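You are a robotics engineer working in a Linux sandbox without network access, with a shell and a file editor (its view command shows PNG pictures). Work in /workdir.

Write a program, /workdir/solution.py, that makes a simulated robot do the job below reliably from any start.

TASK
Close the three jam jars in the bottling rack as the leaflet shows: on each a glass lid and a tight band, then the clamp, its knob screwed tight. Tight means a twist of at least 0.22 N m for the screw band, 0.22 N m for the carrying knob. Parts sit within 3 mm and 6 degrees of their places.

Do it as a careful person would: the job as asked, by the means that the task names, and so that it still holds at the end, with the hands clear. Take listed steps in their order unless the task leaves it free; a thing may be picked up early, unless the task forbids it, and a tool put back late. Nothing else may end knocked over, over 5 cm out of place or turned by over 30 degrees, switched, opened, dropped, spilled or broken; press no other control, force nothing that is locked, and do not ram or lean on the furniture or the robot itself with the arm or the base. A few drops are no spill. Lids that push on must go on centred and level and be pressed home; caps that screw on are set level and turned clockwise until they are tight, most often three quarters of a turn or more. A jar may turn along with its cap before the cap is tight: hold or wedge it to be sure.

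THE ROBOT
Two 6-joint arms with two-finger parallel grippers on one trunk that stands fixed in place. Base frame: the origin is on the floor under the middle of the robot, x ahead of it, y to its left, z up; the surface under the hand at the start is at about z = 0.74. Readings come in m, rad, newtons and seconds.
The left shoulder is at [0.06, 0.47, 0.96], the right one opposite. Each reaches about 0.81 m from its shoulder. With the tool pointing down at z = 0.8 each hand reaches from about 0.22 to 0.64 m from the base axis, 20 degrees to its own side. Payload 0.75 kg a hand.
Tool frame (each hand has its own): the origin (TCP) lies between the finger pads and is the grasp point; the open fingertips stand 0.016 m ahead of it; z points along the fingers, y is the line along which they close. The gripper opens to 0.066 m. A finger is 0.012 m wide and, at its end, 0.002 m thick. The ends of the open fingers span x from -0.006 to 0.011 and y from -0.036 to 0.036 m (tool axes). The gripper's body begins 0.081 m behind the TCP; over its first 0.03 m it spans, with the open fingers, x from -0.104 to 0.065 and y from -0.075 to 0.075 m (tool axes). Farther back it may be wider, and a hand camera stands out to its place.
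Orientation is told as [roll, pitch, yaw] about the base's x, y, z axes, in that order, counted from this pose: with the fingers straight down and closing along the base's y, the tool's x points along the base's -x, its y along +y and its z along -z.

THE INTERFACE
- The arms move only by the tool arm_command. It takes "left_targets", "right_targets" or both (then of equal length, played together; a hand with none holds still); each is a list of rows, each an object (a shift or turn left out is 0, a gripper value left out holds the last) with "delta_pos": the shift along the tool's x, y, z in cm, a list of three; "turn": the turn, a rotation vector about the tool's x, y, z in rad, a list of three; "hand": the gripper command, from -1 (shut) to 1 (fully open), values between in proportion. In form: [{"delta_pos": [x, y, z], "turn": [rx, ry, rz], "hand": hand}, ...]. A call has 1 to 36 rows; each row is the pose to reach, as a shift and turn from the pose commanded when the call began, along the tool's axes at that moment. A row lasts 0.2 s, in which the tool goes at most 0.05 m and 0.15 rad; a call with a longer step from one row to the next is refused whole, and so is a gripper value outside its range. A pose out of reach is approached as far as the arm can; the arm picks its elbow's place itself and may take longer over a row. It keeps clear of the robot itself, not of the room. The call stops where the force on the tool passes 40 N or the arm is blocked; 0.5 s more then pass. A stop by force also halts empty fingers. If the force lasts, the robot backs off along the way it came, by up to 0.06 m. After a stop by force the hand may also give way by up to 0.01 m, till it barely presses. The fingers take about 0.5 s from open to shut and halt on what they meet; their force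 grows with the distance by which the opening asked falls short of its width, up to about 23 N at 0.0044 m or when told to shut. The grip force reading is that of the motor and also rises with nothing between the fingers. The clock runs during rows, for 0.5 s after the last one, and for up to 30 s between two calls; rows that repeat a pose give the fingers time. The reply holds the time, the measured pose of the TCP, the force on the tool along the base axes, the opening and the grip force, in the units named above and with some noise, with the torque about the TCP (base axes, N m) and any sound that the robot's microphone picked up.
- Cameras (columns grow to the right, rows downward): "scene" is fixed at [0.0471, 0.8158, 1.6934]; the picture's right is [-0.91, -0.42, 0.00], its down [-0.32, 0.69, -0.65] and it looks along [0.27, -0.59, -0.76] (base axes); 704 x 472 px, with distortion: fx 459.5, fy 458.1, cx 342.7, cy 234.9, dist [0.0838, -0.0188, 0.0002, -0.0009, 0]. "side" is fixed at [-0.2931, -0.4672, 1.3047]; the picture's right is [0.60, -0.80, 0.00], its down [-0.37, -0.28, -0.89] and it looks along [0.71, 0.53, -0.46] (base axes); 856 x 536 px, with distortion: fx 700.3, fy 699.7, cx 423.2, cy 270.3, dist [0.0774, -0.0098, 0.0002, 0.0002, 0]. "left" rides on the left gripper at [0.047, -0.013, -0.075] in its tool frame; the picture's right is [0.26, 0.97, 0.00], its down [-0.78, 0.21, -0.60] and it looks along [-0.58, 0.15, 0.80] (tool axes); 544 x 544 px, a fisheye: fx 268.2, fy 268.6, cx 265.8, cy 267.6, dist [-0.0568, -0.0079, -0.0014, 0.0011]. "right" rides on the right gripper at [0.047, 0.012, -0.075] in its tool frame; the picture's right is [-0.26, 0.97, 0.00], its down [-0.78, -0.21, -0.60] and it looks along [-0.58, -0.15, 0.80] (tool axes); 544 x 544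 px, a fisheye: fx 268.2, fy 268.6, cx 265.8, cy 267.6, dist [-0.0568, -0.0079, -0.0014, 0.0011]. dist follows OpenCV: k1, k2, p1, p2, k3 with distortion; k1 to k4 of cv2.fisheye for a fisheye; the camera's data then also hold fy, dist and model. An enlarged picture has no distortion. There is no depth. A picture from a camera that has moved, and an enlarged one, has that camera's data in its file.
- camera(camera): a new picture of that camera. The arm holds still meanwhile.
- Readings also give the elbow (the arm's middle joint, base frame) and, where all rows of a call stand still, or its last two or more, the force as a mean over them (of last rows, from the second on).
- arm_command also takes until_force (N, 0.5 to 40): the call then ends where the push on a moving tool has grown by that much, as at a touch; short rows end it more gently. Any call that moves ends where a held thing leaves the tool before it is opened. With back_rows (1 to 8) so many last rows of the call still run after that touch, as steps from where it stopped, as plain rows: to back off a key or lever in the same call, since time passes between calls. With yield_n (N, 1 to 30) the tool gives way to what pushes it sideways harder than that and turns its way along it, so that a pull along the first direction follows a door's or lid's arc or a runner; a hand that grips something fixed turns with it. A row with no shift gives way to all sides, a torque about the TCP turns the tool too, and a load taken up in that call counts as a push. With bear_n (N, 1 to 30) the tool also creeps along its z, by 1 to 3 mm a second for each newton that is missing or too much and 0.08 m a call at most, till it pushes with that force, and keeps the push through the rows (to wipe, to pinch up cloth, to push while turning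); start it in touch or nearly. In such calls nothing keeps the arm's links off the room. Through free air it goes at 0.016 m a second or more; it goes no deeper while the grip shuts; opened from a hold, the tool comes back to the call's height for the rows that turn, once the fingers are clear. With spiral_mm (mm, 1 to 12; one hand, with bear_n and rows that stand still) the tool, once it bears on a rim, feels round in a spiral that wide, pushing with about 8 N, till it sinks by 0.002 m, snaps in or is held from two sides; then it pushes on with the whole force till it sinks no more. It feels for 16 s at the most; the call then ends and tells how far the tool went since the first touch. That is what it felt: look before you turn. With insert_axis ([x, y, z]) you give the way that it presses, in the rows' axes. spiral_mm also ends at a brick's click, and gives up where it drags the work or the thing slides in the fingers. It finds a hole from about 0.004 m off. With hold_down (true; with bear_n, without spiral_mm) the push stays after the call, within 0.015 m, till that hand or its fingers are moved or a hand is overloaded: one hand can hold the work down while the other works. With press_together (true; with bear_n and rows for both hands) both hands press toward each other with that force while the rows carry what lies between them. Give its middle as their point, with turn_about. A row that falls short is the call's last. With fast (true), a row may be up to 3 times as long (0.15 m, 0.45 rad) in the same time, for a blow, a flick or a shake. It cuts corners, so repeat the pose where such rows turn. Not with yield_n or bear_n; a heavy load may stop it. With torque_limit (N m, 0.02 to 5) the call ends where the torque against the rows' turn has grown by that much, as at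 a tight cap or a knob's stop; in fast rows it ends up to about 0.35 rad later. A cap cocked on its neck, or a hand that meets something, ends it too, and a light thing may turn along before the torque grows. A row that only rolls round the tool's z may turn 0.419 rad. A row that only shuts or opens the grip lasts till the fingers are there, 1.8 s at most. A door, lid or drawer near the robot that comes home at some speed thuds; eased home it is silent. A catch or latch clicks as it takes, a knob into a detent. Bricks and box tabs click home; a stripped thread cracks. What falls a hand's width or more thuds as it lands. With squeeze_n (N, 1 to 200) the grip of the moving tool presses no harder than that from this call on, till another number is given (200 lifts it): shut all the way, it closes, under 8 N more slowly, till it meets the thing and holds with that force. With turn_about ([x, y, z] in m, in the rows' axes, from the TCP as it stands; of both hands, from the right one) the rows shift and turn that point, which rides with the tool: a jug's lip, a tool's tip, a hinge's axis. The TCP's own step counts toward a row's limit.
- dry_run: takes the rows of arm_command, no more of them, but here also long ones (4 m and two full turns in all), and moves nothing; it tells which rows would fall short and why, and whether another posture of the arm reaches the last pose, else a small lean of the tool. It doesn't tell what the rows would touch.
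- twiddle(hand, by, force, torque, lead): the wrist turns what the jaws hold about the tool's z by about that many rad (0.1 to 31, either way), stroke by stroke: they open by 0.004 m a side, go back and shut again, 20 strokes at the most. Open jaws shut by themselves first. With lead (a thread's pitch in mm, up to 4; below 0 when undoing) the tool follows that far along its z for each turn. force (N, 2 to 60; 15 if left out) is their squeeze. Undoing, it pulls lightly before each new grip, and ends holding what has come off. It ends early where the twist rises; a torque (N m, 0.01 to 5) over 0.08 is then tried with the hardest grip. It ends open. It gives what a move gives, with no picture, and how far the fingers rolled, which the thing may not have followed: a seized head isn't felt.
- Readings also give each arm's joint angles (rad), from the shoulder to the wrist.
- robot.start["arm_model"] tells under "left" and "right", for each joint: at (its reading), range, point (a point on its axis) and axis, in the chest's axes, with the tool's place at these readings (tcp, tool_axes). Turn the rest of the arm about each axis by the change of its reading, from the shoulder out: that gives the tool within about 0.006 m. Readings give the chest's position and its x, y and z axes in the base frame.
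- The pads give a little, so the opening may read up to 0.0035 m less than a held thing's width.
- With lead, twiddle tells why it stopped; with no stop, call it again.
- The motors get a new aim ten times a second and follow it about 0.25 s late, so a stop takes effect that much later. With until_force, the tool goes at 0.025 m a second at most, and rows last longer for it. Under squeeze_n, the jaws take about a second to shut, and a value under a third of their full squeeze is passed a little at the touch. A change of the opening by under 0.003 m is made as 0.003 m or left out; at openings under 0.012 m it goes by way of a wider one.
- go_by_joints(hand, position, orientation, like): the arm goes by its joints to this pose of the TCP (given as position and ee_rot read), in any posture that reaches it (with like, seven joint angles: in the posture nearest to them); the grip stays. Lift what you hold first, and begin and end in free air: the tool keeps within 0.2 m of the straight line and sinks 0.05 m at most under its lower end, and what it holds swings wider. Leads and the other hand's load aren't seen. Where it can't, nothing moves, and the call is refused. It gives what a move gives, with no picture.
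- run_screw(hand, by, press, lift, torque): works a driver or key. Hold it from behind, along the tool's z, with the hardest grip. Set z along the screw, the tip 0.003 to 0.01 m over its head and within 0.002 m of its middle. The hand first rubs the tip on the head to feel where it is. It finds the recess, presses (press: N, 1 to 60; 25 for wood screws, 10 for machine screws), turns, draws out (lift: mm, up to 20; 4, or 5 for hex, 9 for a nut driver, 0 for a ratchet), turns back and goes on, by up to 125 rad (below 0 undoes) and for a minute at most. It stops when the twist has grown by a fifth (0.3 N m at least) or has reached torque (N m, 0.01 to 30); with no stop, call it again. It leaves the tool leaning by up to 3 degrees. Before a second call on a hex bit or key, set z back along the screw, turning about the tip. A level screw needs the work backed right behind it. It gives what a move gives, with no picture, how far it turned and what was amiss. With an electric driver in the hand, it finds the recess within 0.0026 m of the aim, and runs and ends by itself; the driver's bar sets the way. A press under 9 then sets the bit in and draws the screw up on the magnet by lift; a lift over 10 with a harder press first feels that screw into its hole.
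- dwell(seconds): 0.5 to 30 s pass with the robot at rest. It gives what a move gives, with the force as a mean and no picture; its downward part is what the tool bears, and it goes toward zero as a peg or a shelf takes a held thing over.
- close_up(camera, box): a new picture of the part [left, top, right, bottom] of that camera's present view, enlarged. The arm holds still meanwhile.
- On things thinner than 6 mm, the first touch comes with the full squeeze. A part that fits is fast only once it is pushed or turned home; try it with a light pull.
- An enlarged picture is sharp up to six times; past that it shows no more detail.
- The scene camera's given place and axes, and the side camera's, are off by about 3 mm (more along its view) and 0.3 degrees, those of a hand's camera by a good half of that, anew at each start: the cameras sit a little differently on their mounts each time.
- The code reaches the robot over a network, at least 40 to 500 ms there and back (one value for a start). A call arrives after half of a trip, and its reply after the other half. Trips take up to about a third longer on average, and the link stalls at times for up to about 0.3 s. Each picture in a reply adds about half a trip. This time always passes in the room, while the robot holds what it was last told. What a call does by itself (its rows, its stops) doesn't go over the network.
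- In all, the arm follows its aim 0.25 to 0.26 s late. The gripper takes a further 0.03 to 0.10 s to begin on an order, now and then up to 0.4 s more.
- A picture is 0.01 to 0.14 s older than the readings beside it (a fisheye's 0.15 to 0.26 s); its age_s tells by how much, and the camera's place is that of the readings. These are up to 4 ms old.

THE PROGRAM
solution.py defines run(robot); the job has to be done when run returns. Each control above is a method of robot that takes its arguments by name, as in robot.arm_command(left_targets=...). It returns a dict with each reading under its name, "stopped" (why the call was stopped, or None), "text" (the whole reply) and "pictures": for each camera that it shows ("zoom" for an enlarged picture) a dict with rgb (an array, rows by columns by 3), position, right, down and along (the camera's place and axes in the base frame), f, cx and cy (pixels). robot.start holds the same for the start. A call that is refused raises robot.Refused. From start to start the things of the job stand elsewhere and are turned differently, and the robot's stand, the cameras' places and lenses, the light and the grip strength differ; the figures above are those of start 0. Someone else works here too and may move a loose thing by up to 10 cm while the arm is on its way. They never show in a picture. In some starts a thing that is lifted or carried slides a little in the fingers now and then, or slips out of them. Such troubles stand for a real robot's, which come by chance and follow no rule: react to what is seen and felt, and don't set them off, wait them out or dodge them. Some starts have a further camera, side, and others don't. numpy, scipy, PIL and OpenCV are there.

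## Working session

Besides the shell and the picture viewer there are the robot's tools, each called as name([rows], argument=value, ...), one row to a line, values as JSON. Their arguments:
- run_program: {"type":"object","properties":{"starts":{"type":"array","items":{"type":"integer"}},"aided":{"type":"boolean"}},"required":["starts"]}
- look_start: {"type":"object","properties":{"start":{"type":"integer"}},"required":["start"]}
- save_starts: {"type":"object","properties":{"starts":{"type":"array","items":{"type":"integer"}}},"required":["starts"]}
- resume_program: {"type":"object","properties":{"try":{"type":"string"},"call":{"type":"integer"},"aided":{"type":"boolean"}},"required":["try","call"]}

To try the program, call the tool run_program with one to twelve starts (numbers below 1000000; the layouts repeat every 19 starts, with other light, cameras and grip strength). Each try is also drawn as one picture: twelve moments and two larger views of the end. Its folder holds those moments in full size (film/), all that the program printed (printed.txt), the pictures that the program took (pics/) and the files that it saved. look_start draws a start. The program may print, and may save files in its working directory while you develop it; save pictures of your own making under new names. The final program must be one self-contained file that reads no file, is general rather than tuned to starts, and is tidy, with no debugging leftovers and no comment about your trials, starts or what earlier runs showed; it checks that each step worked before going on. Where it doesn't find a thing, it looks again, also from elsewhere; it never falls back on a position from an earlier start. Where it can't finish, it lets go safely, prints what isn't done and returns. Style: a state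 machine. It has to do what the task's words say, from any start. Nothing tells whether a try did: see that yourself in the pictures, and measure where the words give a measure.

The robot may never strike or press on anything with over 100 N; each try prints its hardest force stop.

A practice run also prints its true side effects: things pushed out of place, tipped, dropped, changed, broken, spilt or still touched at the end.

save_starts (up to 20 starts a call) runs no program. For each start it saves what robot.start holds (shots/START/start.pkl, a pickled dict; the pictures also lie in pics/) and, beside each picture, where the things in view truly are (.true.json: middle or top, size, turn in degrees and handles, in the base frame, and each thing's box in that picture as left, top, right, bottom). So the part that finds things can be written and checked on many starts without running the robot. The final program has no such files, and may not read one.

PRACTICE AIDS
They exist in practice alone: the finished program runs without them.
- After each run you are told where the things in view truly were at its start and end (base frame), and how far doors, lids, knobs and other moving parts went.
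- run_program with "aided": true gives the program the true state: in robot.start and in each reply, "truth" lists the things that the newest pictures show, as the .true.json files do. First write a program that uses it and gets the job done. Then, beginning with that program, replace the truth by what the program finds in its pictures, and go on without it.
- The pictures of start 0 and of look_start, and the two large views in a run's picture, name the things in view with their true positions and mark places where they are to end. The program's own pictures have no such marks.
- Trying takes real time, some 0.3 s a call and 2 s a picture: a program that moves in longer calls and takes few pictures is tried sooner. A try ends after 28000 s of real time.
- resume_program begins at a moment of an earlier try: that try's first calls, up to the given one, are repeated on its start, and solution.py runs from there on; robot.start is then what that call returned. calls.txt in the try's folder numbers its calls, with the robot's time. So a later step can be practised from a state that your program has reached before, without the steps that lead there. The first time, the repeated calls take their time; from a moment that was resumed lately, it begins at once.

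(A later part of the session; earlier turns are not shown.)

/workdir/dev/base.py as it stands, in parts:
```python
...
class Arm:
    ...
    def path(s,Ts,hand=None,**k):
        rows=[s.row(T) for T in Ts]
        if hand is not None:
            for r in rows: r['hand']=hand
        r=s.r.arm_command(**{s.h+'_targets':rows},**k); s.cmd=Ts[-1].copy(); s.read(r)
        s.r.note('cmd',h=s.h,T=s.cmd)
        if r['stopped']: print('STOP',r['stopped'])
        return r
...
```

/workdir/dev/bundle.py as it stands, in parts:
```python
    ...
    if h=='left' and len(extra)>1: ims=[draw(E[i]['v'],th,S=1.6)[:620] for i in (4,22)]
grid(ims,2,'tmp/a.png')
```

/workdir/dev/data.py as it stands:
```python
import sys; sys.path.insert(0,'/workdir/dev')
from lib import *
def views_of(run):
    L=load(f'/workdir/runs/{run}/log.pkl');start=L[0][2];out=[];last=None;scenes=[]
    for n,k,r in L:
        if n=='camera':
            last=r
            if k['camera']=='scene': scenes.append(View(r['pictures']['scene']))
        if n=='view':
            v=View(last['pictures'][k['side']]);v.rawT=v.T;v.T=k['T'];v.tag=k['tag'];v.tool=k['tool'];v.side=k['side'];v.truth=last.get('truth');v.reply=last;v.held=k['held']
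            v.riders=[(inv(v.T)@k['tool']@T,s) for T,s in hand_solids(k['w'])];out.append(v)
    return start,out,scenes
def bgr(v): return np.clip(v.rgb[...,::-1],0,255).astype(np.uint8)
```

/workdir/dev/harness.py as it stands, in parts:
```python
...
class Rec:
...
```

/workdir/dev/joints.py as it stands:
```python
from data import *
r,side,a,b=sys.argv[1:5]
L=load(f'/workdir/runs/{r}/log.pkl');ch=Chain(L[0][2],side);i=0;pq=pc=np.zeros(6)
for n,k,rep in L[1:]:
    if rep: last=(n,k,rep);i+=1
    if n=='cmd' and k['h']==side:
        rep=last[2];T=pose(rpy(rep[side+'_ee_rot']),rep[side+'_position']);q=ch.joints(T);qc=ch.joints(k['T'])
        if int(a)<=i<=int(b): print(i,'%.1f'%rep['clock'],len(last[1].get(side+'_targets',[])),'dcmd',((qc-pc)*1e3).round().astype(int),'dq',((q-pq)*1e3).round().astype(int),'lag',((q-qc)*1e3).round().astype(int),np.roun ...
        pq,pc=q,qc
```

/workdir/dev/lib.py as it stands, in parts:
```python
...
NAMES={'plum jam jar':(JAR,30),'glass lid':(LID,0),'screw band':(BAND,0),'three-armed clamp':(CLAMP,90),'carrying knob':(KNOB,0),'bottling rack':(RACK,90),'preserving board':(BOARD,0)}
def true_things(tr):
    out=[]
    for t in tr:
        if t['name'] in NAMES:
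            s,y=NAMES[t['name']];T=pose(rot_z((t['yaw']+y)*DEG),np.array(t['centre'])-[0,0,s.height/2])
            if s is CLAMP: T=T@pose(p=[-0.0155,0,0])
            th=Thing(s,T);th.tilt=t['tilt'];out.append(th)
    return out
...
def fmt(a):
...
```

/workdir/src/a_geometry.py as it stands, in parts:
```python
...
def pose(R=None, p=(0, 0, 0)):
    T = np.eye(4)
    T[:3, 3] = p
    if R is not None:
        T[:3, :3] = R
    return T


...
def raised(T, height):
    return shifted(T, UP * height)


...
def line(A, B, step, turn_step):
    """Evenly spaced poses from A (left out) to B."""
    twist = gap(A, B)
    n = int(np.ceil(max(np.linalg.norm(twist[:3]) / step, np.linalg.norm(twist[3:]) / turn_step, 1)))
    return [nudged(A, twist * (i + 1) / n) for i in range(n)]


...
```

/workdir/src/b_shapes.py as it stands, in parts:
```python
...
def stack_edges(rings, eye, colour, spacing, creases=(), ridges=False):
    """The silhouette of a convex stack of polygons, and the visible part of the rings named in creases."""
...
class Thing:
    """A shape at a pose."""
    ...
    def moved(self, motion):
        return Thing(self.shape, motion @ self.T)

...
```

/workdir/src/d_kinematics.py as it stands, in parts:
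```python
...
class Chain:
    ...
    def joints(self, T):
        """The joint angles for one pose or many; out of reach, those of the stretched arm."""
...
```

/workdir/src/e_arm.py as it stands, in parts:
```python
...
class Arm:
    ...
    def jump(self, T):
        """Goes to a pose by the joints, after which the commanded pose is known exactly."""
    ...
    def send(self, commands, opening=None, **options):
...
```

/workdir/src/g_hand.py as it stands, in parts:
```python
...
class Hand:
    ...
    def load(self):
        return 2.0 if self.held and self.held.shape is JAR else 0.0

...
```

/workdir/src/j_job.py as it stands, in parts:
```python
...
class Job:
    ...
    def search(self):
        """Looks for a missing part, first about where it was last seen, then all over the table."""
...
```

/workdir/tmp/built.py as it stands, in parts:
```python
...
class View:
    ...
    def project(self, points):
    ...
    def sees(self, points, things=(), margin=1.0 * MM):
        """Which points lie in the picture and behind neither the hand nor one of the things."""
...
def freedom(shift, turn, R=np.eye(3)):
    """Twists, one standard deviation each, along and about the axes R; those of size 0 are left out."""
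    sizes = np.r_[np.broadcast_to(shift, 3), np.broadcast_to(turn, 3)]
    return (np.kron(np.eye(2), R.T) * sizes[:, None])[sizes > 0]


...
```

```bash
cd /workdir && cat > dev/truth.py <<'E'
"""run name from to : truth of a thing at each call"""
from data import *
r,name,a,b=sys.argv[1:5]
L=load(f'/workdir/runs/{r}/log.pkl');i=0
for n,k,rep in L[1:]:
    if rep:
        i+=1
        if int(a)<=i<=int(b) and not isinstance(rep,str):
            print(i,n,[(np.round(np.array(t['centre'])*1e3,1).tolist(),t['yaw'],t['tilt']) for t in rep.get('truth',[]) if any(x in t['name'] for x in name.split(','))],rep['left_gripper_width'],rep['right_gripper_width'])
E
python3 dev/truth.py 014_start310 clamp,rack 577 587; python3 dev/joints.py 014_start310 right 577 587; python3 dev/truth.py 014_start309 clamp,rack 577 587; python3 dev/joints.py 014_start309 right 577 587
```

```text
577 go_by_joints [([511.0, 52.0, 890.0], -91.0, 1), ([495.0, 51.0, 814.0], -91.0, 0)] 0.0602 0.0235
578 go_by_joints [([511.0, 51.0, 890.0], -91.0, 1), ([495.0, 51.0, 814.0], -91.0, 0)] 0.0602 0.0235
577 1080.4 0 dcmd [ -4 -12  19  -7 -18   8] dq [-1  2  3  2 -7  0] lag [  2  48 -17   8  17  -7] [15. 23.  2.]
578 1081.3 0 dcmd [ 0  0 -3 -1  2  0] dq [ 0  0  1  0 -1  0] lag [  1  47 -13   9  14  -8] [ 4.  8. -2.]
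580 1085.1 10 dcmd [   1   52   93  -30 -102   51] dq [   1    9  101  -35 -110   55] lag [ 2  5 -5  5  6 -4] [4. 5. 8.]
582 1087.1 1 dcmd [0 0 0 0 0 0] dq [  1  -1  10 -13 -16   9] lag [ 3  4  6 -8 -9  6] [5. 9. 8.]
583 1088.2 1 dcmd [0 0 0 0 0 0] dq [-2 -1  2 -2 -1  2] lag [  2   3   8 -11 -10   8] [ 8. 13.  9.]
584 1089.7 4 dcmd [  0 -73 -37  11  40 -24] dq [  0 -22 -21  15  43 -21] lag [ 1 54 23 -6 -7 10] [-1. -3. -9.]
585 1091.3 4 dcmd [  0 -20 -43  18  61 -29] dq [  0 -26 -37  22  62 -37] lag [ 1 47 30 -2 -6  3] [-3. -3. -9.]
587 1093.6 1 dcmd [0 0 0 0 0 0] dq [  0   2 -14   3   9  -3] lag [ 1 50 16  1  4 -1] [ 1.  2. -7.]
577 go_by_joints [([490.0, 112.0, 885.0], 30.0, 0), ([495.0, 100.0, 814.0], -90.0, 0)] 0.0598 0.0251
578 go_by_joints [([489.0, 113.0, 887.0], 30.0, 1), ([495.0, 100.0, 814.0], -90.0, 0)] 0.0598 0.0251
577 1107.1 0 dcmd [  0   0 -28 -16  18  -6] dq [  1   1 -10 -12  12  -9] lag [-3 11 19  0 -2 -1] [-24. -26.  -2.]
578 1108.1 0 dcmd [-2  0 -4 13  2  6] dq [ 0  3 -8  4  4  1] lag [-1 13 15 -9 -1 -7] [-12. -14.  -0.]
580 1112.1 10 dcmd [   2   27   93   45 -106  -65] dq [  2  21  71  47 -92 -53] lag [-1  7 -8 -6 13  6] [10.  8.  8.]
582 1114.3 1 dcmd [0 0 0 0 0 0] dq [  0   0  11   8 -14  -9] lag [-1  8  3  2 -1 -3] [10.  9.  5.]
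583 1115.7 1 dcmd [0 0 0 0 0 0] dq [-1 -1  9  6 -6 -7] lag [ -2   6  12   8  -7 -10] [12. 10.  4.]
584 1117.3 4 dcmd [ -1 -72 -26 -20  34  24] dq [ -1 -26 -15 -29  37  29] lag [-2 52 23 -1 -5 -5] [ 0.  0. -8.]
585 1118.8 4 dcmd [ -1 -25 -33 -33  53  37] dq [  0 -22 -34 -24  54  33] lag [-1 55 22  8 -4 -9] [ -2.  -3. -10.]
587 1121.0 1 dcmd [0 0 0 0 0 0] dq [ 1 -4 -2 -8  0  5] lag [ 0 51 20  0 -4 -4] [-3. -4. -9.]Traceback (most recent call last):
  File "/workdir/dev/truth.py", line 9, in <module>
    print(i,n,[(np.round(np.array(t['centre'])*1e3,1).tolist(),t['yaw'],t['tilt']) for t in rep.get('truth',[]) if any(x in t['name'] for x in name.split(','))],rep['left_gripper_width'],rep['right_gripper_width'])
                                                                                                                                                                 ~~~^^^^^^^^^^^^^^^^^^^^^^
KeyError: 'left_gripper_width'
Traceback (most recent call last):
  File "/workdir/dev/truth.py", line 9, in <module>
    print(i,n,[(np.round(np.array(t['centre'])*1e3,1).tolist(),t['yaw'],t['tilt']) for t in rep.get('truth',[]) if any(x in t['name'] for x in name.split(','))],rep['left_gripper_width'],rep['right_gripper_width'])
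                                                                                                                                                                 ~~~^^^^^^^^^^^^^^^^^^^^^^
KeyError: 'left_gripper_width'
```

```bash
cd /workdir && sed -i "s/,rep\['left_gripper_width'\],rep\['right_gripper_width'\]/,rep.get('left_gripper_width'),rep.get('right_gripper_width')/" dev/truth.py; python3 dev/truth.py 014_start310 clamp,rack 579 587;python3 dev/truth.py 014_start309 clamp,rack 579 587
```

```text
579 camera [([511.0, 51.0, 890.0], -91.0, 1), ([495.0, 51.0, 814.0], -91.0, 0)] None None
580 arm_command [([511.0, 51.0, 856.0], -91.0, 0), ([495.0, 51.0, 814.0], -91.0, 0)] 0.0602 0.0235
581 camera [([511.0, 51.0, 856.0], -91.0, 0), ([495.0, 51.0, 814.0], -91.0, 0)] None None
582 arm_command [([511.0, 50.0, 856.0], -94.0, 2), ([495.0, 51.0, 814.0], -91.0, 0)] 0.0602 0.0296
583 arm_command [([510.0, 50.0, 856.0], -95.0, 2), ([495.0, 51.0, 814.0], -91.0, 0)] 0.0602 0.0374
584 arm_command [([510.0, 50.0, 856.0], -95.0, 0), ([495.0, 51.0, 814.0], -91.0, 0)] 0.0602 0.0377
585 arm_command [([510.0, 50.0, 856.0], -95.0, 0), ([495.0, 51.0, 814.0], -91.0, 0)] 0.0602 0.0377
586 camera [([510.0, 50.0, 856.0], -95.0, 0), ([495.0, 51.0, 814.0], -91.0, 0)] None None
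587 arm_command [([510.0, 50.0, 856.0], -95.0, 0), ([495.0, 51.0, 814.0], -91.0, 0)] 0.0602 0.0435
579 camera [([489.0, 113.0, 887.0], 30.0, 1), ([495.0, 100.0, 814.0], -90.0, 0)] None None
580 arm_command [([488.0, 113.0, 856.0], 30.0, 2), ([495.0, 100.0, 814.0], -90.0, 0)] 0.0598 0.0251
581 camera [([488.0, 113.0, 856.0], 30.0, 2), ([495.0, 100.0, 814.0], -90.0, 0)] None None
582 arm_command [([486.0, 113.0, 857.0], 35.0, 3), ([495.0, 100.0, 814.0], -90.0, 0)] 0.0598 0.031
583 arm_command [([487.0, 113.0, 857.0], 36.0, 2), ([495.0, 100.0, 814.0], -90.0, 0)] 0.0598 0.0391
584 arm_command [([486.0, 113.0, 856.0], 37.0, 0), ([495.0, 100.0, 814.0], -90.0, 0)] 0.0598 0.0391
585 arm_command [([486.0, 113.0, 856.0], 37.0, 0), ([495.0, 100.0, 814.0], -90.0, 0)] 0.0598 0.0391
586 camera [([486.0, 113.0, 856.0], 37.0, 0), ([495.0, 100.0, 814.0], -90.0, 0)] None None
587 arm_command [([486.0, 113.0, 856.0], 37.0, 0), ([495.0, 100.0, 814.0], -90.0, 0)] 0.0598 0.045
```

```bash
cd /workdir && cat > solution.py <<'E'
import sys,os; sys.path.insert(0,'/workdir/dev')
import harness
from lib import *
def run(robot):
    r=harness.Rec(robot,600);arm=Arm(r,'left');ch=arm.chain
    def show(tag):
        rep=r.last;q=np.delete(rep['left_joint angles'],2)*ch.senses
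        print(tag,((q-ch.joints(arm.command))*1e3).round().astype(int),np.round(arm.force),fmt(gap(arm.command,arm.reading)))
    for bend in (0.33,0.8):
        q=np.array([-0.6,0.9-bend/2,bend+ch.crook,0.4,1.0,0.2])
        T=ch.pose(q);print('bend',bend,T[:3,3])
        arm.jump(raised(T,0.04));show('start')
        arm.send(line(arm.command,T,0.01,1));show('down')
        for i in range(5): arm.send([arm.command]);show('still1')
        for i in range(3): arm.send([arm.command]*6);show('still6')
        for i in range(5): arm.jump(arm.command);show('jump')
        for i in range(6): arm.send([raised(arm.command,-0.002)]);show('-2')
        for i in range(6): arm.jump(raised(arm.command,-0.002));show('j-2')
E
```

```text
(no output)
```

run_program(starts=[322], aided=true)

```text
start 322: the program crashed; ended at 0 s after 1 calls; force stops 0; side effects: none; picture: runs/015_start322/film.png
truly, at the start (base frame, m): plum jam jar middle [0.355, 0.236, 0.777], turned -87.0 degrees; glass lid middle [0.693, 0.249, 0.755], turned -144.0 degrees; plum jam jar middle [0.661, 0.149, 0.789], turned -105.0 degrees; glass lid middle [0.36, 0.095, 0.747], turned -21.0 degrees; plum jam jar middle [0.445, 0.244, 0.789], turned -81.0 degrees; glass lid middle [0.54, 0.163, 0.759], turned -6.0 degrees; three-armed clamp middle [0.618, -0.25, 0.76], turned -90.0 degrees; screw band middle [0.43, -0.21, 0.762], turned -90.0 degrees; screw band middle [0.5, -0.24, 0.762], turned -178.0 degrees; screw band middle [0.396, -0.366, 0.757], turned 98.0 degrees; carrying knob middle [0.508, -0.306, 0.769], turned -19.0 degrees; bottling rack middle [0.495, -0.05, 0.814], turned -90.0 degrees; preserving board middle [0.535, -0.05, 0.746], turned -90.0 degrees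; pointed tree half middle [0.39, -0.318, 0.579], turned -90.0 degrees; peppermint stick middle [0.46, -0.335, 0.567], turned -90.0 degrees
truly, at the end (base frame, m): plum jam jar middle [0.355, 0.236, 0.777], turned -87.0 degrees; glass lid middle [0.693, 0.249, 0.755], turned -144.0 degrees; plum jam jar middle [0.661, 0.149, 0.789], turned -105.0 degrees; glass lid middle [0.36, 0.095, 0.747], turned -21.0 degrees; plum jam jar middle [0.445, 0.244, 0.789], turned -81.0 degrees; glass lid middle [0.54, 0.163, 0.759], turned -6.0 degrees; three-armed clamp middle [0.618, -0.25, 0.76], turned -90.0 degrees; screw band middle [0.43, -0.21, 0.762], turned -90.0 degrees; screw band middle [0.5, -0.24, 0.762], turned -178.0 degrees; screw band middle [0.396, -0.366, 0.757], turned 98.0 degrees; carrying knob middle [0.508, -0.306, 0.769], turned -19.0 degrees; bottling rack middle [0.495, -0.05, 0.814], turned -90.0 degrees; preserving board middle [0.535, -0.05, 0.746], turned -90.0 degrees; pointed tree half middle [0.39, -0.318, 0.579], turned -90.0 degrees; peppermint stick middle [0.46, -0.335, 0.567], turned -90.0 degrees
bend 0.33 [0.659 0.14  1.119]
Traceback (most recent call last):
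  File "solution.py", line 12, in run
    arm.jump(raised(T,0.04));show('start')
    ~~~~~~~~^^^^^^^^^^^^^^^^
  File "/workdir/src/e_arm.py", line 37, in jump
    reply = self.robot.go_by_joints(hand=self.side, position=T[:3, 3].tolist(), orientation=angles.tolist(),
  File "/workdir/dev/harness.py", line 23, in call
    try: r=getattr(s.r,n)(**k)
           ~~~~~~~~~~~~~~^^^^^
Refused: it found no way there; nothing moved
```

```bash
cd /workdir && sed -i 's/0.9-bend\/2/1.12-bend\/2/; s/raised(T,0.04)/raised(T,0.012)/; s/T,0.01,1)/T,0.004,1)/' solution.py
```

```text
(no output)
```

run_program(starts=[322], aided=true)

```text
start 322: the program ran to its end; ended at 51 s after 54 calls; force stops 0; side effects: none; picture: runs/016_start322/film.png
truly, at the start (base frame, m): plum jam jar middle [0.355, 0.236, 0.777], turned -87.0 degrees; glass lid middle [0.693, 0.249, 0.755], turned -144.0 degrees; plum jam jar middle [0.661, 0.149, 0.789], turned -105.0 degrees; glass lid middle [0.36, 0.095, 0.747], turned -21.0 degrees; plum jam jar middle [0.445, 0.244, 0.789], turned -81.0 degrees; glass lid middle [0.54, 0.163, 0.759], turned -6.0 degrees; three-armed clamp middle [0.618, -0.25, 0.76], turned -90.0 degrees; screw band middle [0.43, -0.21, 0.762], turned -90.0 degrees; screw band middle [0.5, -0.24, 0.762], turned -178.0 degrees; screw band middle [0.396, -0.366, 0.757], turned 98.0 degrees; carrying knob middle [0.508, -0.306, 0.769], turned -19.0 degrees; bottling rack middle [0.495, -0.05, 0.814], turned -90.0 degrees; preserving board middle [0.535, -0.05, 0.746], turned -90.0 degrees; pointed tree half middle [0.39, -0.318, 0.579], turned -90.0 degrees; peppermint stick middle [0.46, -0.335, 0.567], turned -90.0 degrees
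truly, at the end (base frame, m): plum jam jar middle [0.355, 0.236, 0.777], turned -87.0 degrees; glass lid middle [0.693, 0.249, 0.755], turned -144.0 degrees; plum jam jar middle [0.661, 0.149, 0.789], turned -105.0 degrees; glass lid middle [0.36, 0.095, 0.747], turned -21.0 degrees; plum jam jar middle [0.445, 0.244, 0.789], turned -81.0 degrees; glass lid middle [0.54, 0.163, 0.759], turned -6.0 degrees; three-armed clamp middle [0.618, -0.25, 0.76], turned -90.0 degrees; screw band middle [0.43, -0.21, 0.762], turned -90.0 degrees; screw band middle [0.5, -0.24, 0.762], turned -178.0 degrees; screw band middle [0.396, -0.366, 0.757], turned 98.0 degrees; carrying knob middle [0.508, -0.306, 0.769], turned -19.0 degrees; bottling rack middle [0.495, -0.05, 0.814], turned -90.0 degrees; preserving board middle [0.535, -0.05, 0.746], turned -90.0 degrees; jam batch leaflet middle [0.831, -0.011, 0.873], turned -88.0 degrees; gingerbread gable middle [0.59, 0.195, 0.587], turned -90.0 degrees; gingerbread gable middle [0.645, 0.195, 0.587], turned -90.0 degrees
4 18.3 -1.6)
-2 [ 0 23  3  0 -1  2] [ 16. -12.   5.] (-1.1 -0.1 -17.2 15.1 21 -1.5)
-2 [ 0 24  2 -2  5  6] [ 18. -12.   4.] (-1.6 0.1 -17.5 16.4 25 -2.9)
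-2 [ 0 22 12 -5 -1  4] [ 18. -13.   4.] (-2.3 0.1 -21 16.4 29 -2.8)
j-2 [ 0 23  5 -7  3  8] [-4.  3. -0.] (-2.1 -0.1 -19.3 16.9 28 -4.3)
j-2 [ 0 24  3 -7  4  8] [ 15. -12.   4.] (-1.9 -0.5 -18.3 15.6 27 -3.8)
j-2 [ 0 24 -2 -7  5  8] [ 15. -12.   5.] (-1.5 -0.5 -17.2 13.8 26 -3.9)
j-2 [ 0 24 -5 -7  6 10] [ 16. -11.   5.] (-1.3 -0.5 -16.0 13.0 25 -3.9)
j-2 [ 0 25 -2 -8  5  8] [ 16. -12.   4.] (-1.8 -0.2 -17.0 14.7 26 -1.9)
j-2 [ 0 25  0 -6  5  5] [ 16. -12.   4.] (-1.8 0.1 -17.8 14.7 26 -1.9)
bend 0.8 [0.612 0.172 0.934]
start [  0  50   1   2 -11  -1] [ 24. -16.  -2.] (-0.2 -0.8 -31 23 31 -3.8)
down [ 0 37  4 -2 -5  4] [ 20. -15.   2.] (-1.9 -0.1 -25 19.9 32 -5.4)
still1 [ 0 37  2 -2  7  2] [-7.  7. -4.] (-3.3 1.7 -25 26 39 0.9)
still1 [ 0 37  2 -2  7  2] [-4.  3. -4.] (-3.3 1.6 -25 26 39 0.9)
still1 [ 0 37  2 -2  7  2] [-2.  3. -4.] (-3.1 1.2 -25 25 40 0.6)
still1 [ 0 37  1 -2  9  2] [-2.  2. -3.] (-3.0 1.2 -24 25 37 1.1)
still1 [ 0 37  1 -2  9  2] [-2.  0. -3.] (-3.0 1.1 -24 25 37 1.1)
still6 [ 0 37  1 -2  9  2] [ 0.  1. -3.] (-2.8 1.2 -24 24 37 1.1)
still6 [ 0 37 -1 -2  9  2] [ 0.  1. -3.] (-2.7 1.1 -23 24 37 1.1)
still6 [ 0 36 -1 -2  9  2] [ 0.  0. -2.] (-2.6 0.9 -23 24 37 1.1)
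jump [ 0 36 -1 -2  9  2] [ 1. -1. -3.] (-2.5 0.8 -23 25 35 1.7)
jump [ 0 36 -1 -2  9  2] [ 2. -1. -2.] (-2.5 0.8 -22 23 34 1.7)
jump [ 0 36 -1 -2  9  2] [ 1. -1. -2.] (-2.5 0.8 -22 23 34 1.7)
jump [ 0 36 -1  0  9  2] [ 1. -1. -2.] (-2.5 0.8 -22 23 34 1.7)
jump [ 0 36 -1  0  9  2] [ 2. -1. -2.] (-2.4 0.7 -22 23 34 1.7)
-2 [ 0 35 -5 -1 12  2] [ 14. -10.   2.] (-2.1 0.5 -19.7 19.8 32 1.6)
-2 [  0  33 -10  -3  14   2] [11. -8.  3.] (-1.7 0.3 -17.5 20.0 30 2.2)
-2 [ 0 32 -9 -3 13  2] [ 15. -10.   2.] (-1.9 0.4 -16.8 18.3 29 3.1)
-2 [ 0 30 -8 -3 12  0] [ 14. -10.   3.] (-1.9 0.5 -16.3 17.4 28 3.1)
-2 [ 0 27 -8 -2 14  1] [ 5. -2.  1.] (-2.0 0.5 -15.1 17.4 28 3.1)
-2 [ 0 25 -5 -2 12  1] [13. -8.  4.] (-1.9 0.5 -14.7 14.5 25 4.4)
j-2 [ 0 24 -6 -3 12  1] [13. -9.  4.] (-2.0 0.3 -13.8 14.5 25 4.4)
j-2 [ 0 22 -5 -4 11  1] [11. -8.  3.] (-1.9 0.3 -12.7 13.9 23 2.9)
j-2 [ 0 20 -7 -3 13  2] [11. -7.  4.] (-1.8 0.2 -11.1 12.2 22 2.9)
j-2 [  0  19 -10  -3  12   2] [ 9. -6.  4.] (-1.4 0.2 -9.9 10.6 18.4 3.4)
j-2 [  0  17 -11  -4  13   4] [ 8. -6.  6.] (-1.1 0.0 -8.0 8.9 17.4 3.4)
j-2 [ 0 17 -8 -3 11  1] [ 8. -5.  6.] (-1.6 0.2 -8.2 8.9 17.4 3.4)
```

```bash
cd /workdir && head -24 runs/016_start322/printed.txt; cat > tmp/j3.py <<'E'
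import sys; sys.path.insert(0,'/workdir/dev')
from data import *
L=load(f'/workdir/runs/016_start322/log.pkl')
for n,k,rep in L[1:]:
    if rep: print(n[:6],rep['clock'],np.delete(rep['left_joint angles'],2),rep['left_position'],rep['left_ee_rot'],rep['left_contact_force'],rep['left_moment'])
E
python3 tmp/j3.py | head -44
```

```text
bend 0.33 [0.674 0.129 0.967]
start [-2  5 25 -3  0 -5] [-22.  15.  -3.] (-3.2 -0.2 -13.6 11.2 26 0.2)
down [-2 17  3  0  2  4] [ 2. -1.  3.] (-1.4 -0.9 -13.1 12.5 17.8 -3.6)
still1 [-2 17  3  0  2  4] [ 0. -0.  3.] (-1.4 -0.9 -13.3 12.5 17.8 -3.6)
still1 [-2 17  3  0  2  4] [-0.  0.  2.] (-1.4 -0.8 -13.5 12.5 17.8 -3.6)
still1 [-2 17  3  0  2  4] [-0.  1.  3.] (-1.4 -0.8 -13.6 12.5 17.8 -3.6)
still1 [-2 17  3  0  2  4] [-1.  1.  3.] (-1.3 -0.6 -13.9 12.5 17.8 -3.6)
still1 [-2 17  3  0  2  4] [-2. -0.  2.] (-1.2 -0.5 -14.1 14.3 18.8 -3.6)
still6 [ 0 19  5  0  2  4] [-2.  0.  2.] (-1.2 -0.4 -14.4 14.3 18.8 -3.6)
still6 [ 0 19  5  0  2  4] [-2.  1.  2.] (-1.2 -0.5 -14.7 14.3 18.8 -3.6)
still6 [ 0 17 13  0 -5  1] [ 15. -11.   4.] (-1.7 -0.4 -17.6 15.1 21 -3.5)
jump [ 0 17 15  0 -5  1] [ 14. -11.   5.] (-1.7 -0.3 -17.8 16.9 22 -2.5)
jump [ 0 17 15  0 -5  1] [ 12. -10.   4.] (-1.7 -0.3 -18.0 16.5 23 -4.0)
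jump [ 0 17 15  1 -5  1] [12. -9.  3.] (-1.4 0.0 -18.2 16.5 23 -4.0)
jump [ 0 17 17  1 -5  1] [10. -8.  4.] (-1.4 0.0 -18.4 16.5 23 -4.0)
jump [ 0 17 17  1 -5  1] [10. -7.  3.] (-1.5 0.1 -18.6 18.2 24 -4.0)
-2 [ 0 21  7 -1  1  3] [ 5. -3.  2.] (-1.3 0.1 -16.5 16.4 23 -2.0)
-2 [ 0 20 -3 -1  3  3] [11. -8.  6.] (-0.7 -0.4 -13.9 13.4 18.3 -1.6)
-2 [ 0 22 -2 -1  3  3] [ 14. -10.   6.] (-0.9 -0.4 -14.7 13.4 18.3 -1.6)
-2 [ 0 23  3  0 -1  2] [ 16. -12.   5.] (-1.1 -0.1 -17.2 15.1 21 -1.5)
-2 [ 0 24  2 -2  5  6] [ 18. -12.   4.] (-1.6 0.1 -17.5 16.4 25 -2.9)
-2 [ 0 22 12 -5 -1  4] [ 18. -13.   4.] (-2.3 0.1 -21 16.4 29 -2.8)
j-2 [ 0 23  5 -7  3  8] [-4.  3. -0.] (-2.1 -0.1 -19.3 16.9 28 -4.3)
j-2 [ 0 24  3 -7  4  8] [ 15. -12.   4.] (-1.9 -0.5 -18.3 15.6 27 -3.8)
go_by_ 1.7 [ 0.602  0.976  0.48  -0.384  1.051 -0.22 ] [0.6713, 0.129, 0.9653] [0.579, -0.481, -1.051] [-22.3, 14.7, -3.1] [0.04, 0.3, 0.11]
arm_co 3.1 [ 0.602  0.972  0.529 -0.4    1.002 -0.204] [0.6731, 0.1283, 0.9538] [0.588, -0.484, -1.059] [1.5, -1.2, 2.7] [0.11, 0.35, 0.08]
arm_co 3.8 [ 0.602  0.972  0.529 -0.4    1.002 -0.204] [0.6731, 0.1283, 0.9536] [0.588, -0.484, -1.059] [0.4, -0.2, 3.4] [0.06, 0.27, 0.1]
arm_co 4.6 [ 0.602  0.972  0.529 -0.4    1.002 -0.204] [0.6731, 0.1284, 0.9534] [0.588, -0.484, -1.059] [-0.2, 0.0, 2.2] [-0.01, 0.27, 0.1]
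arm_co 5.4 [ 0.602  0.972  0.529 -0.4    1.002 -0.204] [0.6731, 0.1284, 0.9533] [0.588, -0.484, -1.059] [-0.4, 0.8, 2.7] [0.03, 0.27, 0.09]
arm_co 6.2 [ 0.602  0.972  0.529 -0.4    1.002 -0.204] [0.6732, 0.1286, 0.953] [0.588, -0.484, -1.059] [-0.8, 0.6, 2.9] [0.04, 0.26, 0.07]
arm_co 6.9 [ 0.602  0.972  0.529 -0.4    1.002 -0.204] [0.6733, 0.1287, 0.9528] [0.588, -0.482, -1.059] [-1.8, -0.1, 2.3] [0.05, 0.24, 0.04]
arm_co 8.7 [ 0.6    0.974  0.531 -0.4    1.002 -0.204] [0.6733, 0.1288, 0.9525] [0.588, -0.482, -1.059] [-1.8, 0.5, 1.5] [0.07, 0.2, 0.07]
arm_co 10.5 [ 0.6    0.974  0.531 -0.4    1.002 -0.204] [0.6733, 0.1287, 0.9522] [0.588, -0.482, -1.059] [-2.5, 0.8, 1.6] [0.05, 0.2, 0.02]
arm_co 12.3 [ 0.6    0.972  0.539 -0.4    0.995 -0.201] [0.6728, 0.1288, 0.9493] [0.586, -0.48, -1.058] [15.3, -10.6, 4.5] [0.07, 0.35, 0.12]
go_by_ 13.0 [ 0.6    0.972  0.541 -0.4    0.995 -0.201] [0.6728, 0.1289, 0.9491] [0.586, -0.478, -1.057] [13.5, -10.8, 5.0] [0.06, 0.3, 0.14]
go_by_ 13.8 [ 0.6    0.972  0.541 -0.4    0.995 -0.201] [0.6728, 0.1289, 0.9489] [0.585, -0.478, -1.058] [12.2, -9.6, 3.8] [0.07, 0.32, 0.09]
go_by_ 14.6 [ 0.6    0.972  0.541 -0.401  0.995 -0.201] [0.6731, 0.1292, 0.9487] [0.585, -0.478, -1.058] [11.9, -8.9, 3.2] [0.05, 0.32, 0.05]
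go_by_ 15.4 [ 0.6    0.972  0.543 -0.401  0.995 -0.201] [0.6731, 0.1292, 0.9485] [0.585, -0.478, -1.058] [9.8, -8.0, 3.6] [0.06, 0.25, 0.06]
go_by_ 16.1 [ 0.6    0.972  0.543 -0.401  0.995 -0.201] [0.673, 0.1293, 0.9483] [0.585, -0.476, -1.058] [9.6, -6.9, 2.8] [0.07, 0.28, 0.08]
arm_co 16.9 [ 0.6    0.974  0.543 -0.401  0.993 -0.199] [0.6732, 0.1293, 0.9484] [0.585, -0.478, -1.056] [4.7, -2.8, 2.2] [0.12, 0.32, 0.12]
arm_co 17.7 [ 0.6    0.972  0.543 -0.403  0.988 -0.195] [0.6738, 0.1288, 0.949] [0.588, -0.483, -1.057] [10.9, -8.4, 5.5] [0.06, 0.33, 0.1]
arm_co 18.4 [ 0.6    0.972  0.553 -0.405  0.981 -0.192] [0.6736, 0.1288, 0.9462] [0.588, -0.483, -1.057] [14.2, -9.6, 6.2] [0.05, 0.34, 0.13]
arm_co 19.4 [ 0.6    0.972  0.567 -0.408  0.97  -0.187] [0.6734, 0.1291, 0.9417] [0.586, -0.48, -1.056] [16.2, -11.6, 5.0] [0.12, 0.34, 0.08]
arm_co 20.2 [ 0.6    0.972  0.574 -0.408  0.969 -0.187] [0.6729, 0.1293, 0.9394] [0.583, -0.477, -1.056] [18.2, -11.6, 3.9] [0.21, 0.24, 0.12]
arm_co 21.0 [ 0.6    0.97   0.592 -0.408  0.956 -0.182] [0.6722, 0.1293, 0.9341] [0.579, -0.475, -1.054] [18.3, -13.2, 4.3] [0.11, 0.29, 0.1]
go_by_ 21.7 [ 0.6    0.97   0.593 -0.408  0.953 -0.182] [0.6724, 0.1291, 0.9336] [0.58, -0.475, -1.056] [-3.9, 2.7, -0.3] [0.03, 0.17, 0.07]
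go_by_ 22.5 [ 0.6    0.97   0.599 -0.41   0.948 -0.178] [0.6726, 0.1287, 0.9326] [0.581, -0.477, -1.056] [14.9, -11.6, 4.3] [0.12, 0.32, 0.1]
go_by_ 23.3 [ 0.6    0.97   0.602 -0.412  0.942 -0.175] [0.673, 0.1287, 0.9317] [0.581, -0.479, -1.056] [15.4, -11.6, 4.9] [0.09, 0.35, 0.13]
go_by_ 24.1 [ 0.6    0.97   0.606 -0.414  0.937 -0.173] [0.6732, 0.1287, 0.9309] [0.581, -0.48, -1.056] [15.7, -11.1, 5.2] [0.12, 0.33, 0.13]
go_by_ 24.9 [ 0.6    0.97   0.616 -0.415  0.93  -0.168] [0.6727, 0.129, 0.9279] [0.581, -0.478, -1.054] [16.2, -12.1, 4.5] [0.09, 0.31, 0.08]
go_by_ 25.8 [ 0.6    0.97   0.625 -0.419  0.923 -0.161] [0.6727, 0.1293, 0.9251] [0.581, -0.478, -1.054] [15.9, -11.6, 3.7] [0.11, 0.34, 0.13]
go_by_ 26.9 [ 0.6    0.763  0.97  -0.394  1.021 -0.215] [0.6119, 0.1711, 0.9153] [0.475, -0.255, -1.018] [23.6, -15.8, -2.0] [-0.09, -0.24, -0.11]
arm_co 28.3 [ 0.6    0.757  1.    -0.398  0.995 -0.204] [0.6102, 0.1718, 0.9088] [0.473, -0.257, -1.019] [20.4, -14.7, 1.5] [0.12, 0.33, 0.13]
arm_co 29.1 [ 0.6    0.757  0.998 -0.398  1.007 -0.202] [0.6088, 0.1736, 0.9087] [0.47, -0.248, -1.012] [-6.8, 6.6, -4.5] [-0.24, -0.15, -0.12]
arm_co 29.8 [ 0.6    0.757  0.998 -0.398  1.007 -0.202] [0.6088, 0.1735, 0.909] [0.47, -0.248, -1.012] [-4.0, 3.1, -4.3] [-0.25, -0.19, -0.12]
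arm_co 30.6 [ 0.6    0.757  0.998 -0.398  1.007 -0.202] [0.609, 0.1731, 0.9092] [0.469, -0.249, -1.012] [-2.3, 2.8, -4.0] [-0.17, -0.04, -0.11]
arm_co 31.4 [ 0.6    0.757  0.997 -0.398  1.009 -0.202] [0.6091, 0.1731, 0.9095] [0.471, -0.25, -1.012] [-1.8, 2.4, -3.4] [-0.16, -0.04, -0.05]
arm_co 32.1 [ 0.6    0.757  0.997 -0.398  1.009 -0.202] [0.6091, 0.173, 0.9097] [0.471, -0.25, -1.012] [-2.3, 0.3, -2.8] [-0.12, -0.02, -0.06]
arm_co 33.9 [ 0.6    0.757  0.997 -0.398  1.009 -0.202] [0.6093, 0.1731, 0.9103] [0.471, -0.251, -1.012] [0.1, 1.0, -3.2] [-0.15, -0.04, -0.05]
arm_co 35.7 [ 0.6    0.757  0.995 -0.398  1.009 -0.202] [0.6094, 0.173, 0.9107] [0.471, -0.251, -1.012] [0.1, 1.2, -3.2] [-0.14, -0.06, -0.09]
arm_co 37.5 [ 0.6    0.756  0.995 -0.398  1.009 -0.202] [0.6095, 0.1728, 0.9111] [0.471, -0.251, -1.012] [0.5, 0.0, -1.9] [-0.12, -0.01, -0.1]
go_by_ 38.3 [ 0.6    0.756  0.995 -0.398  1.009 -0.202] [0.6096, 0.1727, 0.9113] [0.473, -0.251, -1.012] [1.0, -0.7, -2.8] [-0.13, -0.06, -0.06]
go_by_ 39.0 [ 0.6    0.756  0.995 -0.398  1.009 -0.202] [0.6096, 0.1727, 0.9114] [0.473, -0.253, -1.012] [1.7, -0.6, -2.5] [-0.12, -0.03, -0.04]
go_by_ 39.8 [ 0.6    0.756  0.995 -0.398  1.009 -0.202] [0.6096, 0.1727, 0.9116] [0.473, -0.253, -1.012] [1.2, -1.1, -2.2] [-0.08, -0.01, -0.02]
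go_by_ 40.6 [ 0.6    0.756  0.995 -0.4    1.009 -0.202] [0.6096, 0.1727, 0.9118] [0.473, -0.253, -1.012] [1.4, -1.0, -1.7] [-0.09, 0.0, -0.08]
go_by_ 41.4 [ 0.6    0.756  0.995 -0.4    1.009 -0.202] [0.6097, 0.1726, 0.9119] [0.473, -0.253, -1.012] [2.2, -0.8, -1.9] [-0.09, 0.01, -0.04]
arm_co 42.2 [ 0.6    0.756  0.995 -0.4    1.007 -0.199] [0.61, 0.1724, 0.9122] [0.473, -0.257, -1.012] [13.5, -9.6, 2.3] [0.1, 0.31, 0.09]
arm_co 43.0 [ 0.6    0.756  0.995 -0.4    1.004 -0.197] [0.6104, 0.1722, 0.9124] [0.475, -0.258, -1.012] [11.2, -8.0, 3.2] [0.15, 0.35, 0.13]
```

```bash
cd /workdir && cat tmp/cnt.py; cat > tmp/v.py <<'E'
import sys; sys.path.insert(0,'/workdir/dev')
from data import *
start,views,scenes=views_of('014_start306')
c=np.array([0.56,-0.22,0.85])
sel=[v for v in views if v.sees(np.array([c,[0.608,-0.208,0.76]])).all()]
print([(v.tag,v.side,fmt(v.T[:3,3])) for v in sel])
sel=sorted(sel,key=lambda v:np.linalg.norm(v.T[:3,3]-c))
pick=[]
for v in sel:
    if all(np.linalg.norm(v.T[:3,3]-p.T[:3,3])>0.07 for p in pick): pick.append(v)
ims=[]
for v in pick[:6]:
    im=bgr(v).copy();cv2.putText(im,'%d %s'%(v.tag,fmt(v.T[:3,3])),(5,15),0,0.5,(0,255,255));ims.append(im)
cv2.imwrite('tmp/a.png',np.vstack([np.hstack(ims[:3]),np.hstack(ims[3:6])]))
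E
python3 tmp/v.py | cut -c1-600
```

```text
import sys; sys.path.insert(0,'/workdir/dev')
from data import *
rows=[]
for run in sys.argv[1:]:
    s,V,S=views_of(run);b=[t for t in true_things(s['truth']) if t.shape is BOARD][0].T[:3,3]
    G=np.stack(np.meshgrid(np.arange(0.3,0.9,.003),np.arange(-0.7,-0.1,.003)+b[1],[0.9],indexing='ij'),axis=-1)[::-1,::-1,0]
    ims=[]
    for v in S[:1]+V[:8]:
        seen=v.sees(G.reshape(-1,3)).reshape(G.shape[:2]);im=(v.sample(v.project(G))*seen[...,None])[...,::-1].astype(np.uint8).copy()
        im[::33,::3]=im[::3,::33]=(255,0,0);ims.append(im)
    rows.append(np.hstack(ims))
cv2.imwrite('tmp/m.png',np.vstack(rows))
[(10, 'right', '(398 11.5 1043)'), (14, 'right', '(399 13.5 1118)'), (18, 'right', '(496 -82 1040)'), (20, 'right', '(525 -163 1108)'), (42, 'left', '(510 344 1104)'), (150, 'left', '(457 302 876)'), (199, 'left', '(453 192 988)'), (211, 'left', '(467 59 967)'), (217, 'left', '(467 59 954)'), (219, 'left', '(467 60 942)'), (226, 'left', '(288 -7.1 864)'), (341, 'left', '(451 232 940)'), (344, 'left', '(450 232 918)'), (350, 'left', '(449 232 916)'), (353, 'left', '(450 232 917)'), (355, 'left', '(450 232 900)'), (360, 'left', '(451 232 956)'), (444, 'left', '(439 86 930)'), (458, 'left', '(438
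```

View /workdir/tmp/a.png

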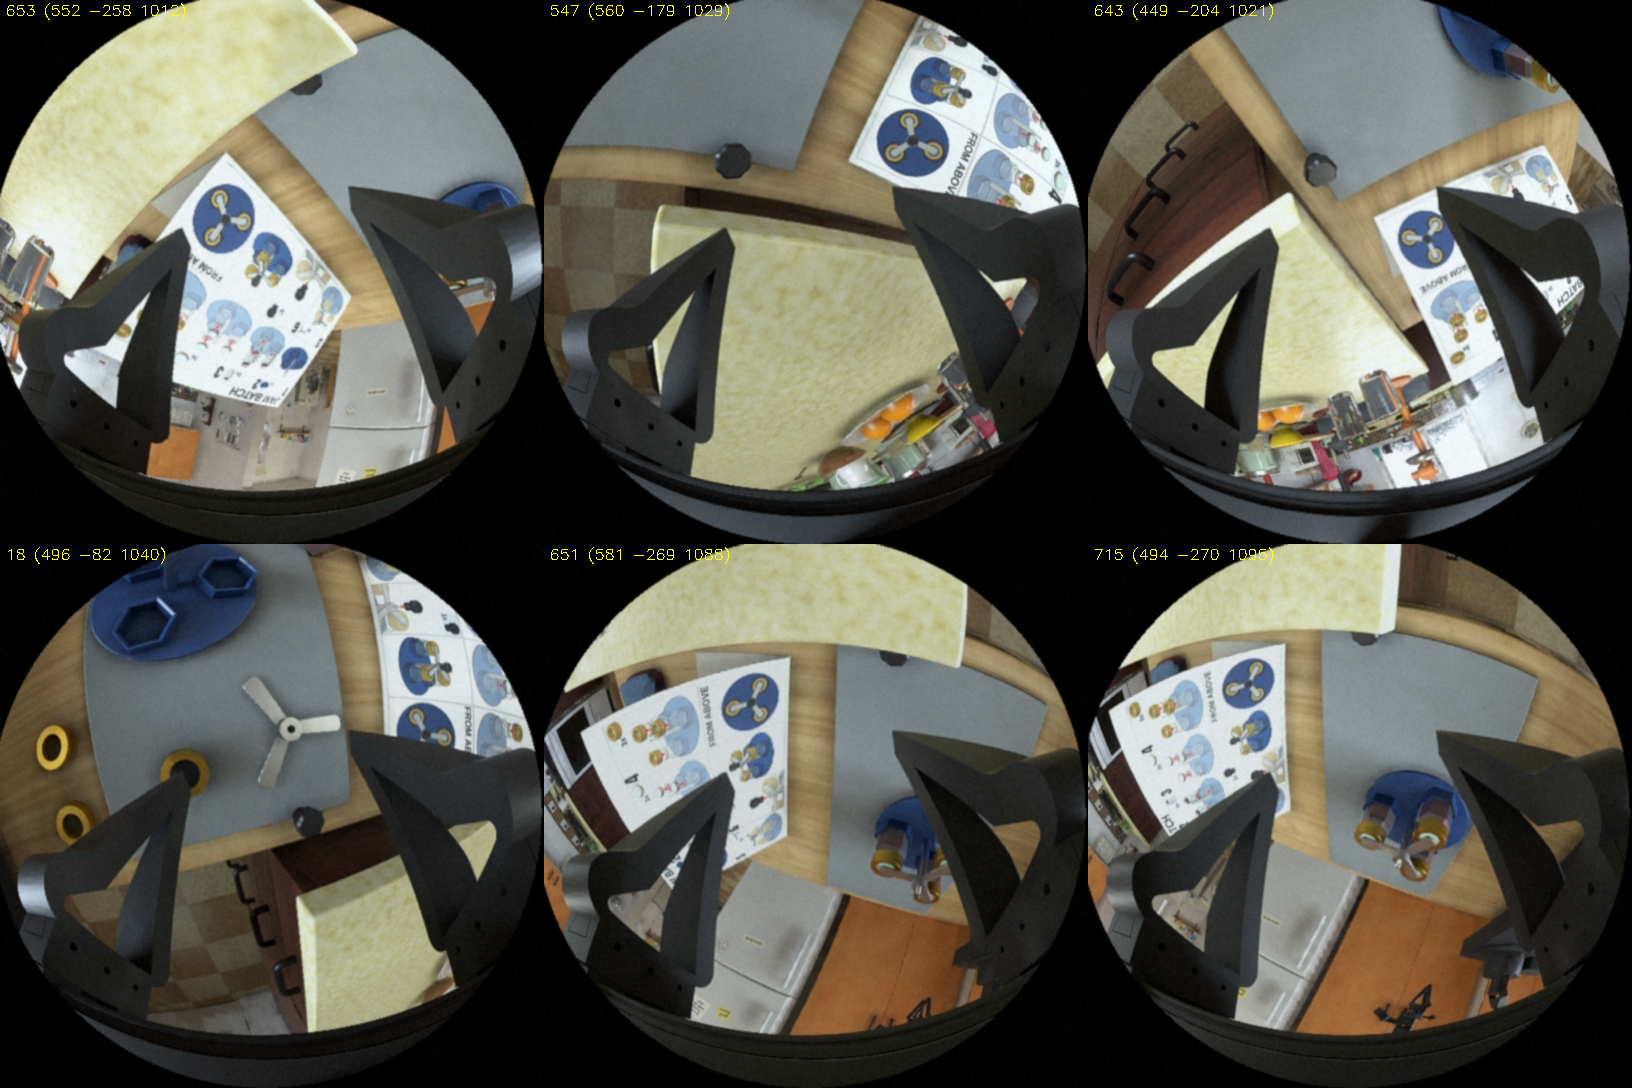

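```bash
cd /workdir && cat > tmp/v.py <<'E'
import sys; sys.path.insert(0,'/workdir/dev')
from data import *
from scipy.optimize import least_squares
start,views,scenes=views_of('014_start306')
V={v.tag:v for v in views}
def tri(obs):
    r=least_squares(lambda p:np.concatenate([V[t].project(p)-u for t,u in obs.items()]),[0.56,-0.22,0.88]);return fmt(r.x),r.fun.round(0)
print(tri({653:(352,52),547:(111,225),643:(200,205),18:(307,370),651:(416,122),715:(297,88)}))
print(tri({547:(115,206),643:(200,194),18:(297,352),715:(307,86),653:(357,53)}))
print('knob',tri({547:(189,162),643:(234,170),18:(310,279)}))
print('board corner',tri({547:(251,171),643:(253,201),18:(350,258)}))
# cabinet vertical edge
obs=[(547,(142,190)),(547,(141,205)),(18,(270,318)),(18,(295,354))]
r=least_squares(lambda p:np.concatenate([V[t].project([p[0],p[1],p[2+i]])-u for i,(t,u) in enumerate(obs)]),[0.6,-0.26,.7,.8,.7,.8]);print(fmt(r.x),r.fun.round(0))
print([ (t['name'],t['centre'],t.get('size')) for v in views[-30:] for t in v.truth if t['name'] not in NAMES][:6])
print(sorted({(t['name'],tuple(t['centre']),tuple(t.get('size',()))) for v in views for t in v.truth if t['name'] not in NAMES and t['centre'][2]>0.7}))
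E
python3 tmp/v.py | cut -c1-900; grep -m3 "^board\|^rack" runs/014_start306/notes.txt
```

```text
('(551 -235 890)', array([ 3., -5.,  0., -4.,  4.,  7., -3., -2., -3., -2.,  2., -1.]))
('(551 -232 873)', array([-1., -1.,  4., -0., -2.,  2., -2.,  3., -1., -5.]))
knob ('(608 -210 783)', array([-1., -1., -1.,  2., -1., -1.]))
board corner ('(684 -210 756)', array([-1., -0., -0.,  2.,  0., -1.]))
(584 -325 486 584 660 769) [-0. -0.  0.  0.  0. -0. -0.  0.]
[('gingerbread wall', [0.48, 0.345, 0.564], [0.091, 0.007, 0.064]), ('gingerbread figure', [0.42, 0.387, 0.567], [0.05, 0.007, 0.07]), ('gingerbread wall', [0.535, 0.345, 0.564], [0.091, 0.007, 0.064]), ('gingerbread gable', [0.59, 0.345, 0.587], [0.143, 0.007, 0.11]), ('gingerbread gable', [0.645, 0.345, 0.587], [0.143, 0.007, 0.11]), ('gingerbread wall', [0.535, 0.345, 0.564], [0.091, 0.007, 0.064])]
[('glass', (0.99, -0.33, 0.948), (0.072, 0.068, 0.095)), ('jam batch leaflet', (0.87, 0.023, 0.873), (0.42, 0.193, 0.265)), ('linen top drawer', (0.684, -0.515, 0.754), ())]
rack 0.12 board 0.32
rack 0.48 board 0.55
board(537 92 746) t0 rack(497 98 814) t0
```

```bash
cd /workdir && cat > tmp/v.py <<'E'
import sys; sys.path.insert(0,'/workdir/dev')
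from data import *
class Slab(Shape):
    name='slab';height=0.03;solids=[]
    def __init__(s,t): s.t=t
    def edges(s,eye):
        c=np.array([[900,0],[0,0],[0,-900],[900,-900]])
        r=stack_edges([np.c_[c,np.full(4,z)] for z in(-s.t,0)],eye,GOLD,8)
        return [r[(r[:,0]<0.3)&(r[:,1]>-0.3)]]
for run in sys.argv[1:]:
    start,views,scenes=views_of(run);b=[t for t in true_things(start['truth']) if t.shape is BOARD][0].T[:3,3]
    c=b+[0.012,-0.33,0.16]
    sel=[v for v in views if v.sees(c[None]).all() and v.side=='right']
    pick=[]
    for v in sorted(sel,key=lambda v:np.linalg.norm(v.T[:3,3]-c)):
        if all(np.linalg.norm(v.T[:3,3]-p.T[:3,3])>0.05 for p in pick): pick.append(v)
    out=[]
    for t in (30,35,40):
        th=Thing(Slab(t),pose(p=c));f=search(pick[:7],[th],freedom([0.008,0.008,0.002],[0,0,0.02]),c)
        out.append('%d q%.2f %s'%(t,f.quality,fmt(th.moved(f.move).T[:3,3]-b)))
    print(run,len(pick),fmt(b),out,[t['centre'] for v in views for t in v.truth if 'linen top' in t['name']][:1])
E
python3 tmp/v.py 014_start{306,304,309,310,317,322,321}
```

```text
014_start306 17 (535 100 740) ['30 q0.14 (18.8 -335 160)', '35 q0.13 (18.8 -335 159)', '40 q0.13 (18.8 -334 159)'] [[0.684, -0.515, 0.754]]
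014_start304 7 (535 0.0 740) ['30 q0.12 (19.0 -340 159)', '35 q0.11 (19.7 -335 159)', '40 q0.12 (18.6 -341 159)'] [[0.684, -0.615, 0.754]]
014_start309 12 (535 100 740) ['30 q0.13 (11.7 -326 157)', '35 q0.13 (15.3 -326 157)', '40 q0.13 (11.7 -327 157)'] [[0.684, -0.515, 0.754]]
014_start310 7 (535 50 740) ['30 q0.16 (14.6 -324 158)', '35 q0.15 (15.3 -327 160)', '40 q0.14 (16.2 -329 161)'] [[0.684, -0.565, 0.754]]
014_start317 7 (535 100 740) ['30 q0.31 (-4.6 -315 156)', '35 q0.26 (-4.1 -315 161)', '40 q0.25 (2.0 -317 156)'] [[0.684, -0.515, 0.754]]
014_start322 2 (535 -50 740) ['30 q0.18 (4.5 -324 160)', '35 q0.17 (4.0 -329 160)', '40 q0.16 (4.4 -331 160)'] [[0.684, -0.665, 0.754]]
014_start321 6 (535 100 740) ['30 q0.16 (1.4 -321 157)', '35 q0.14 (21 -321 160)', '40 q0.14 (22 -322 161)'] [[0.684, -0.515, 0.754]]
```

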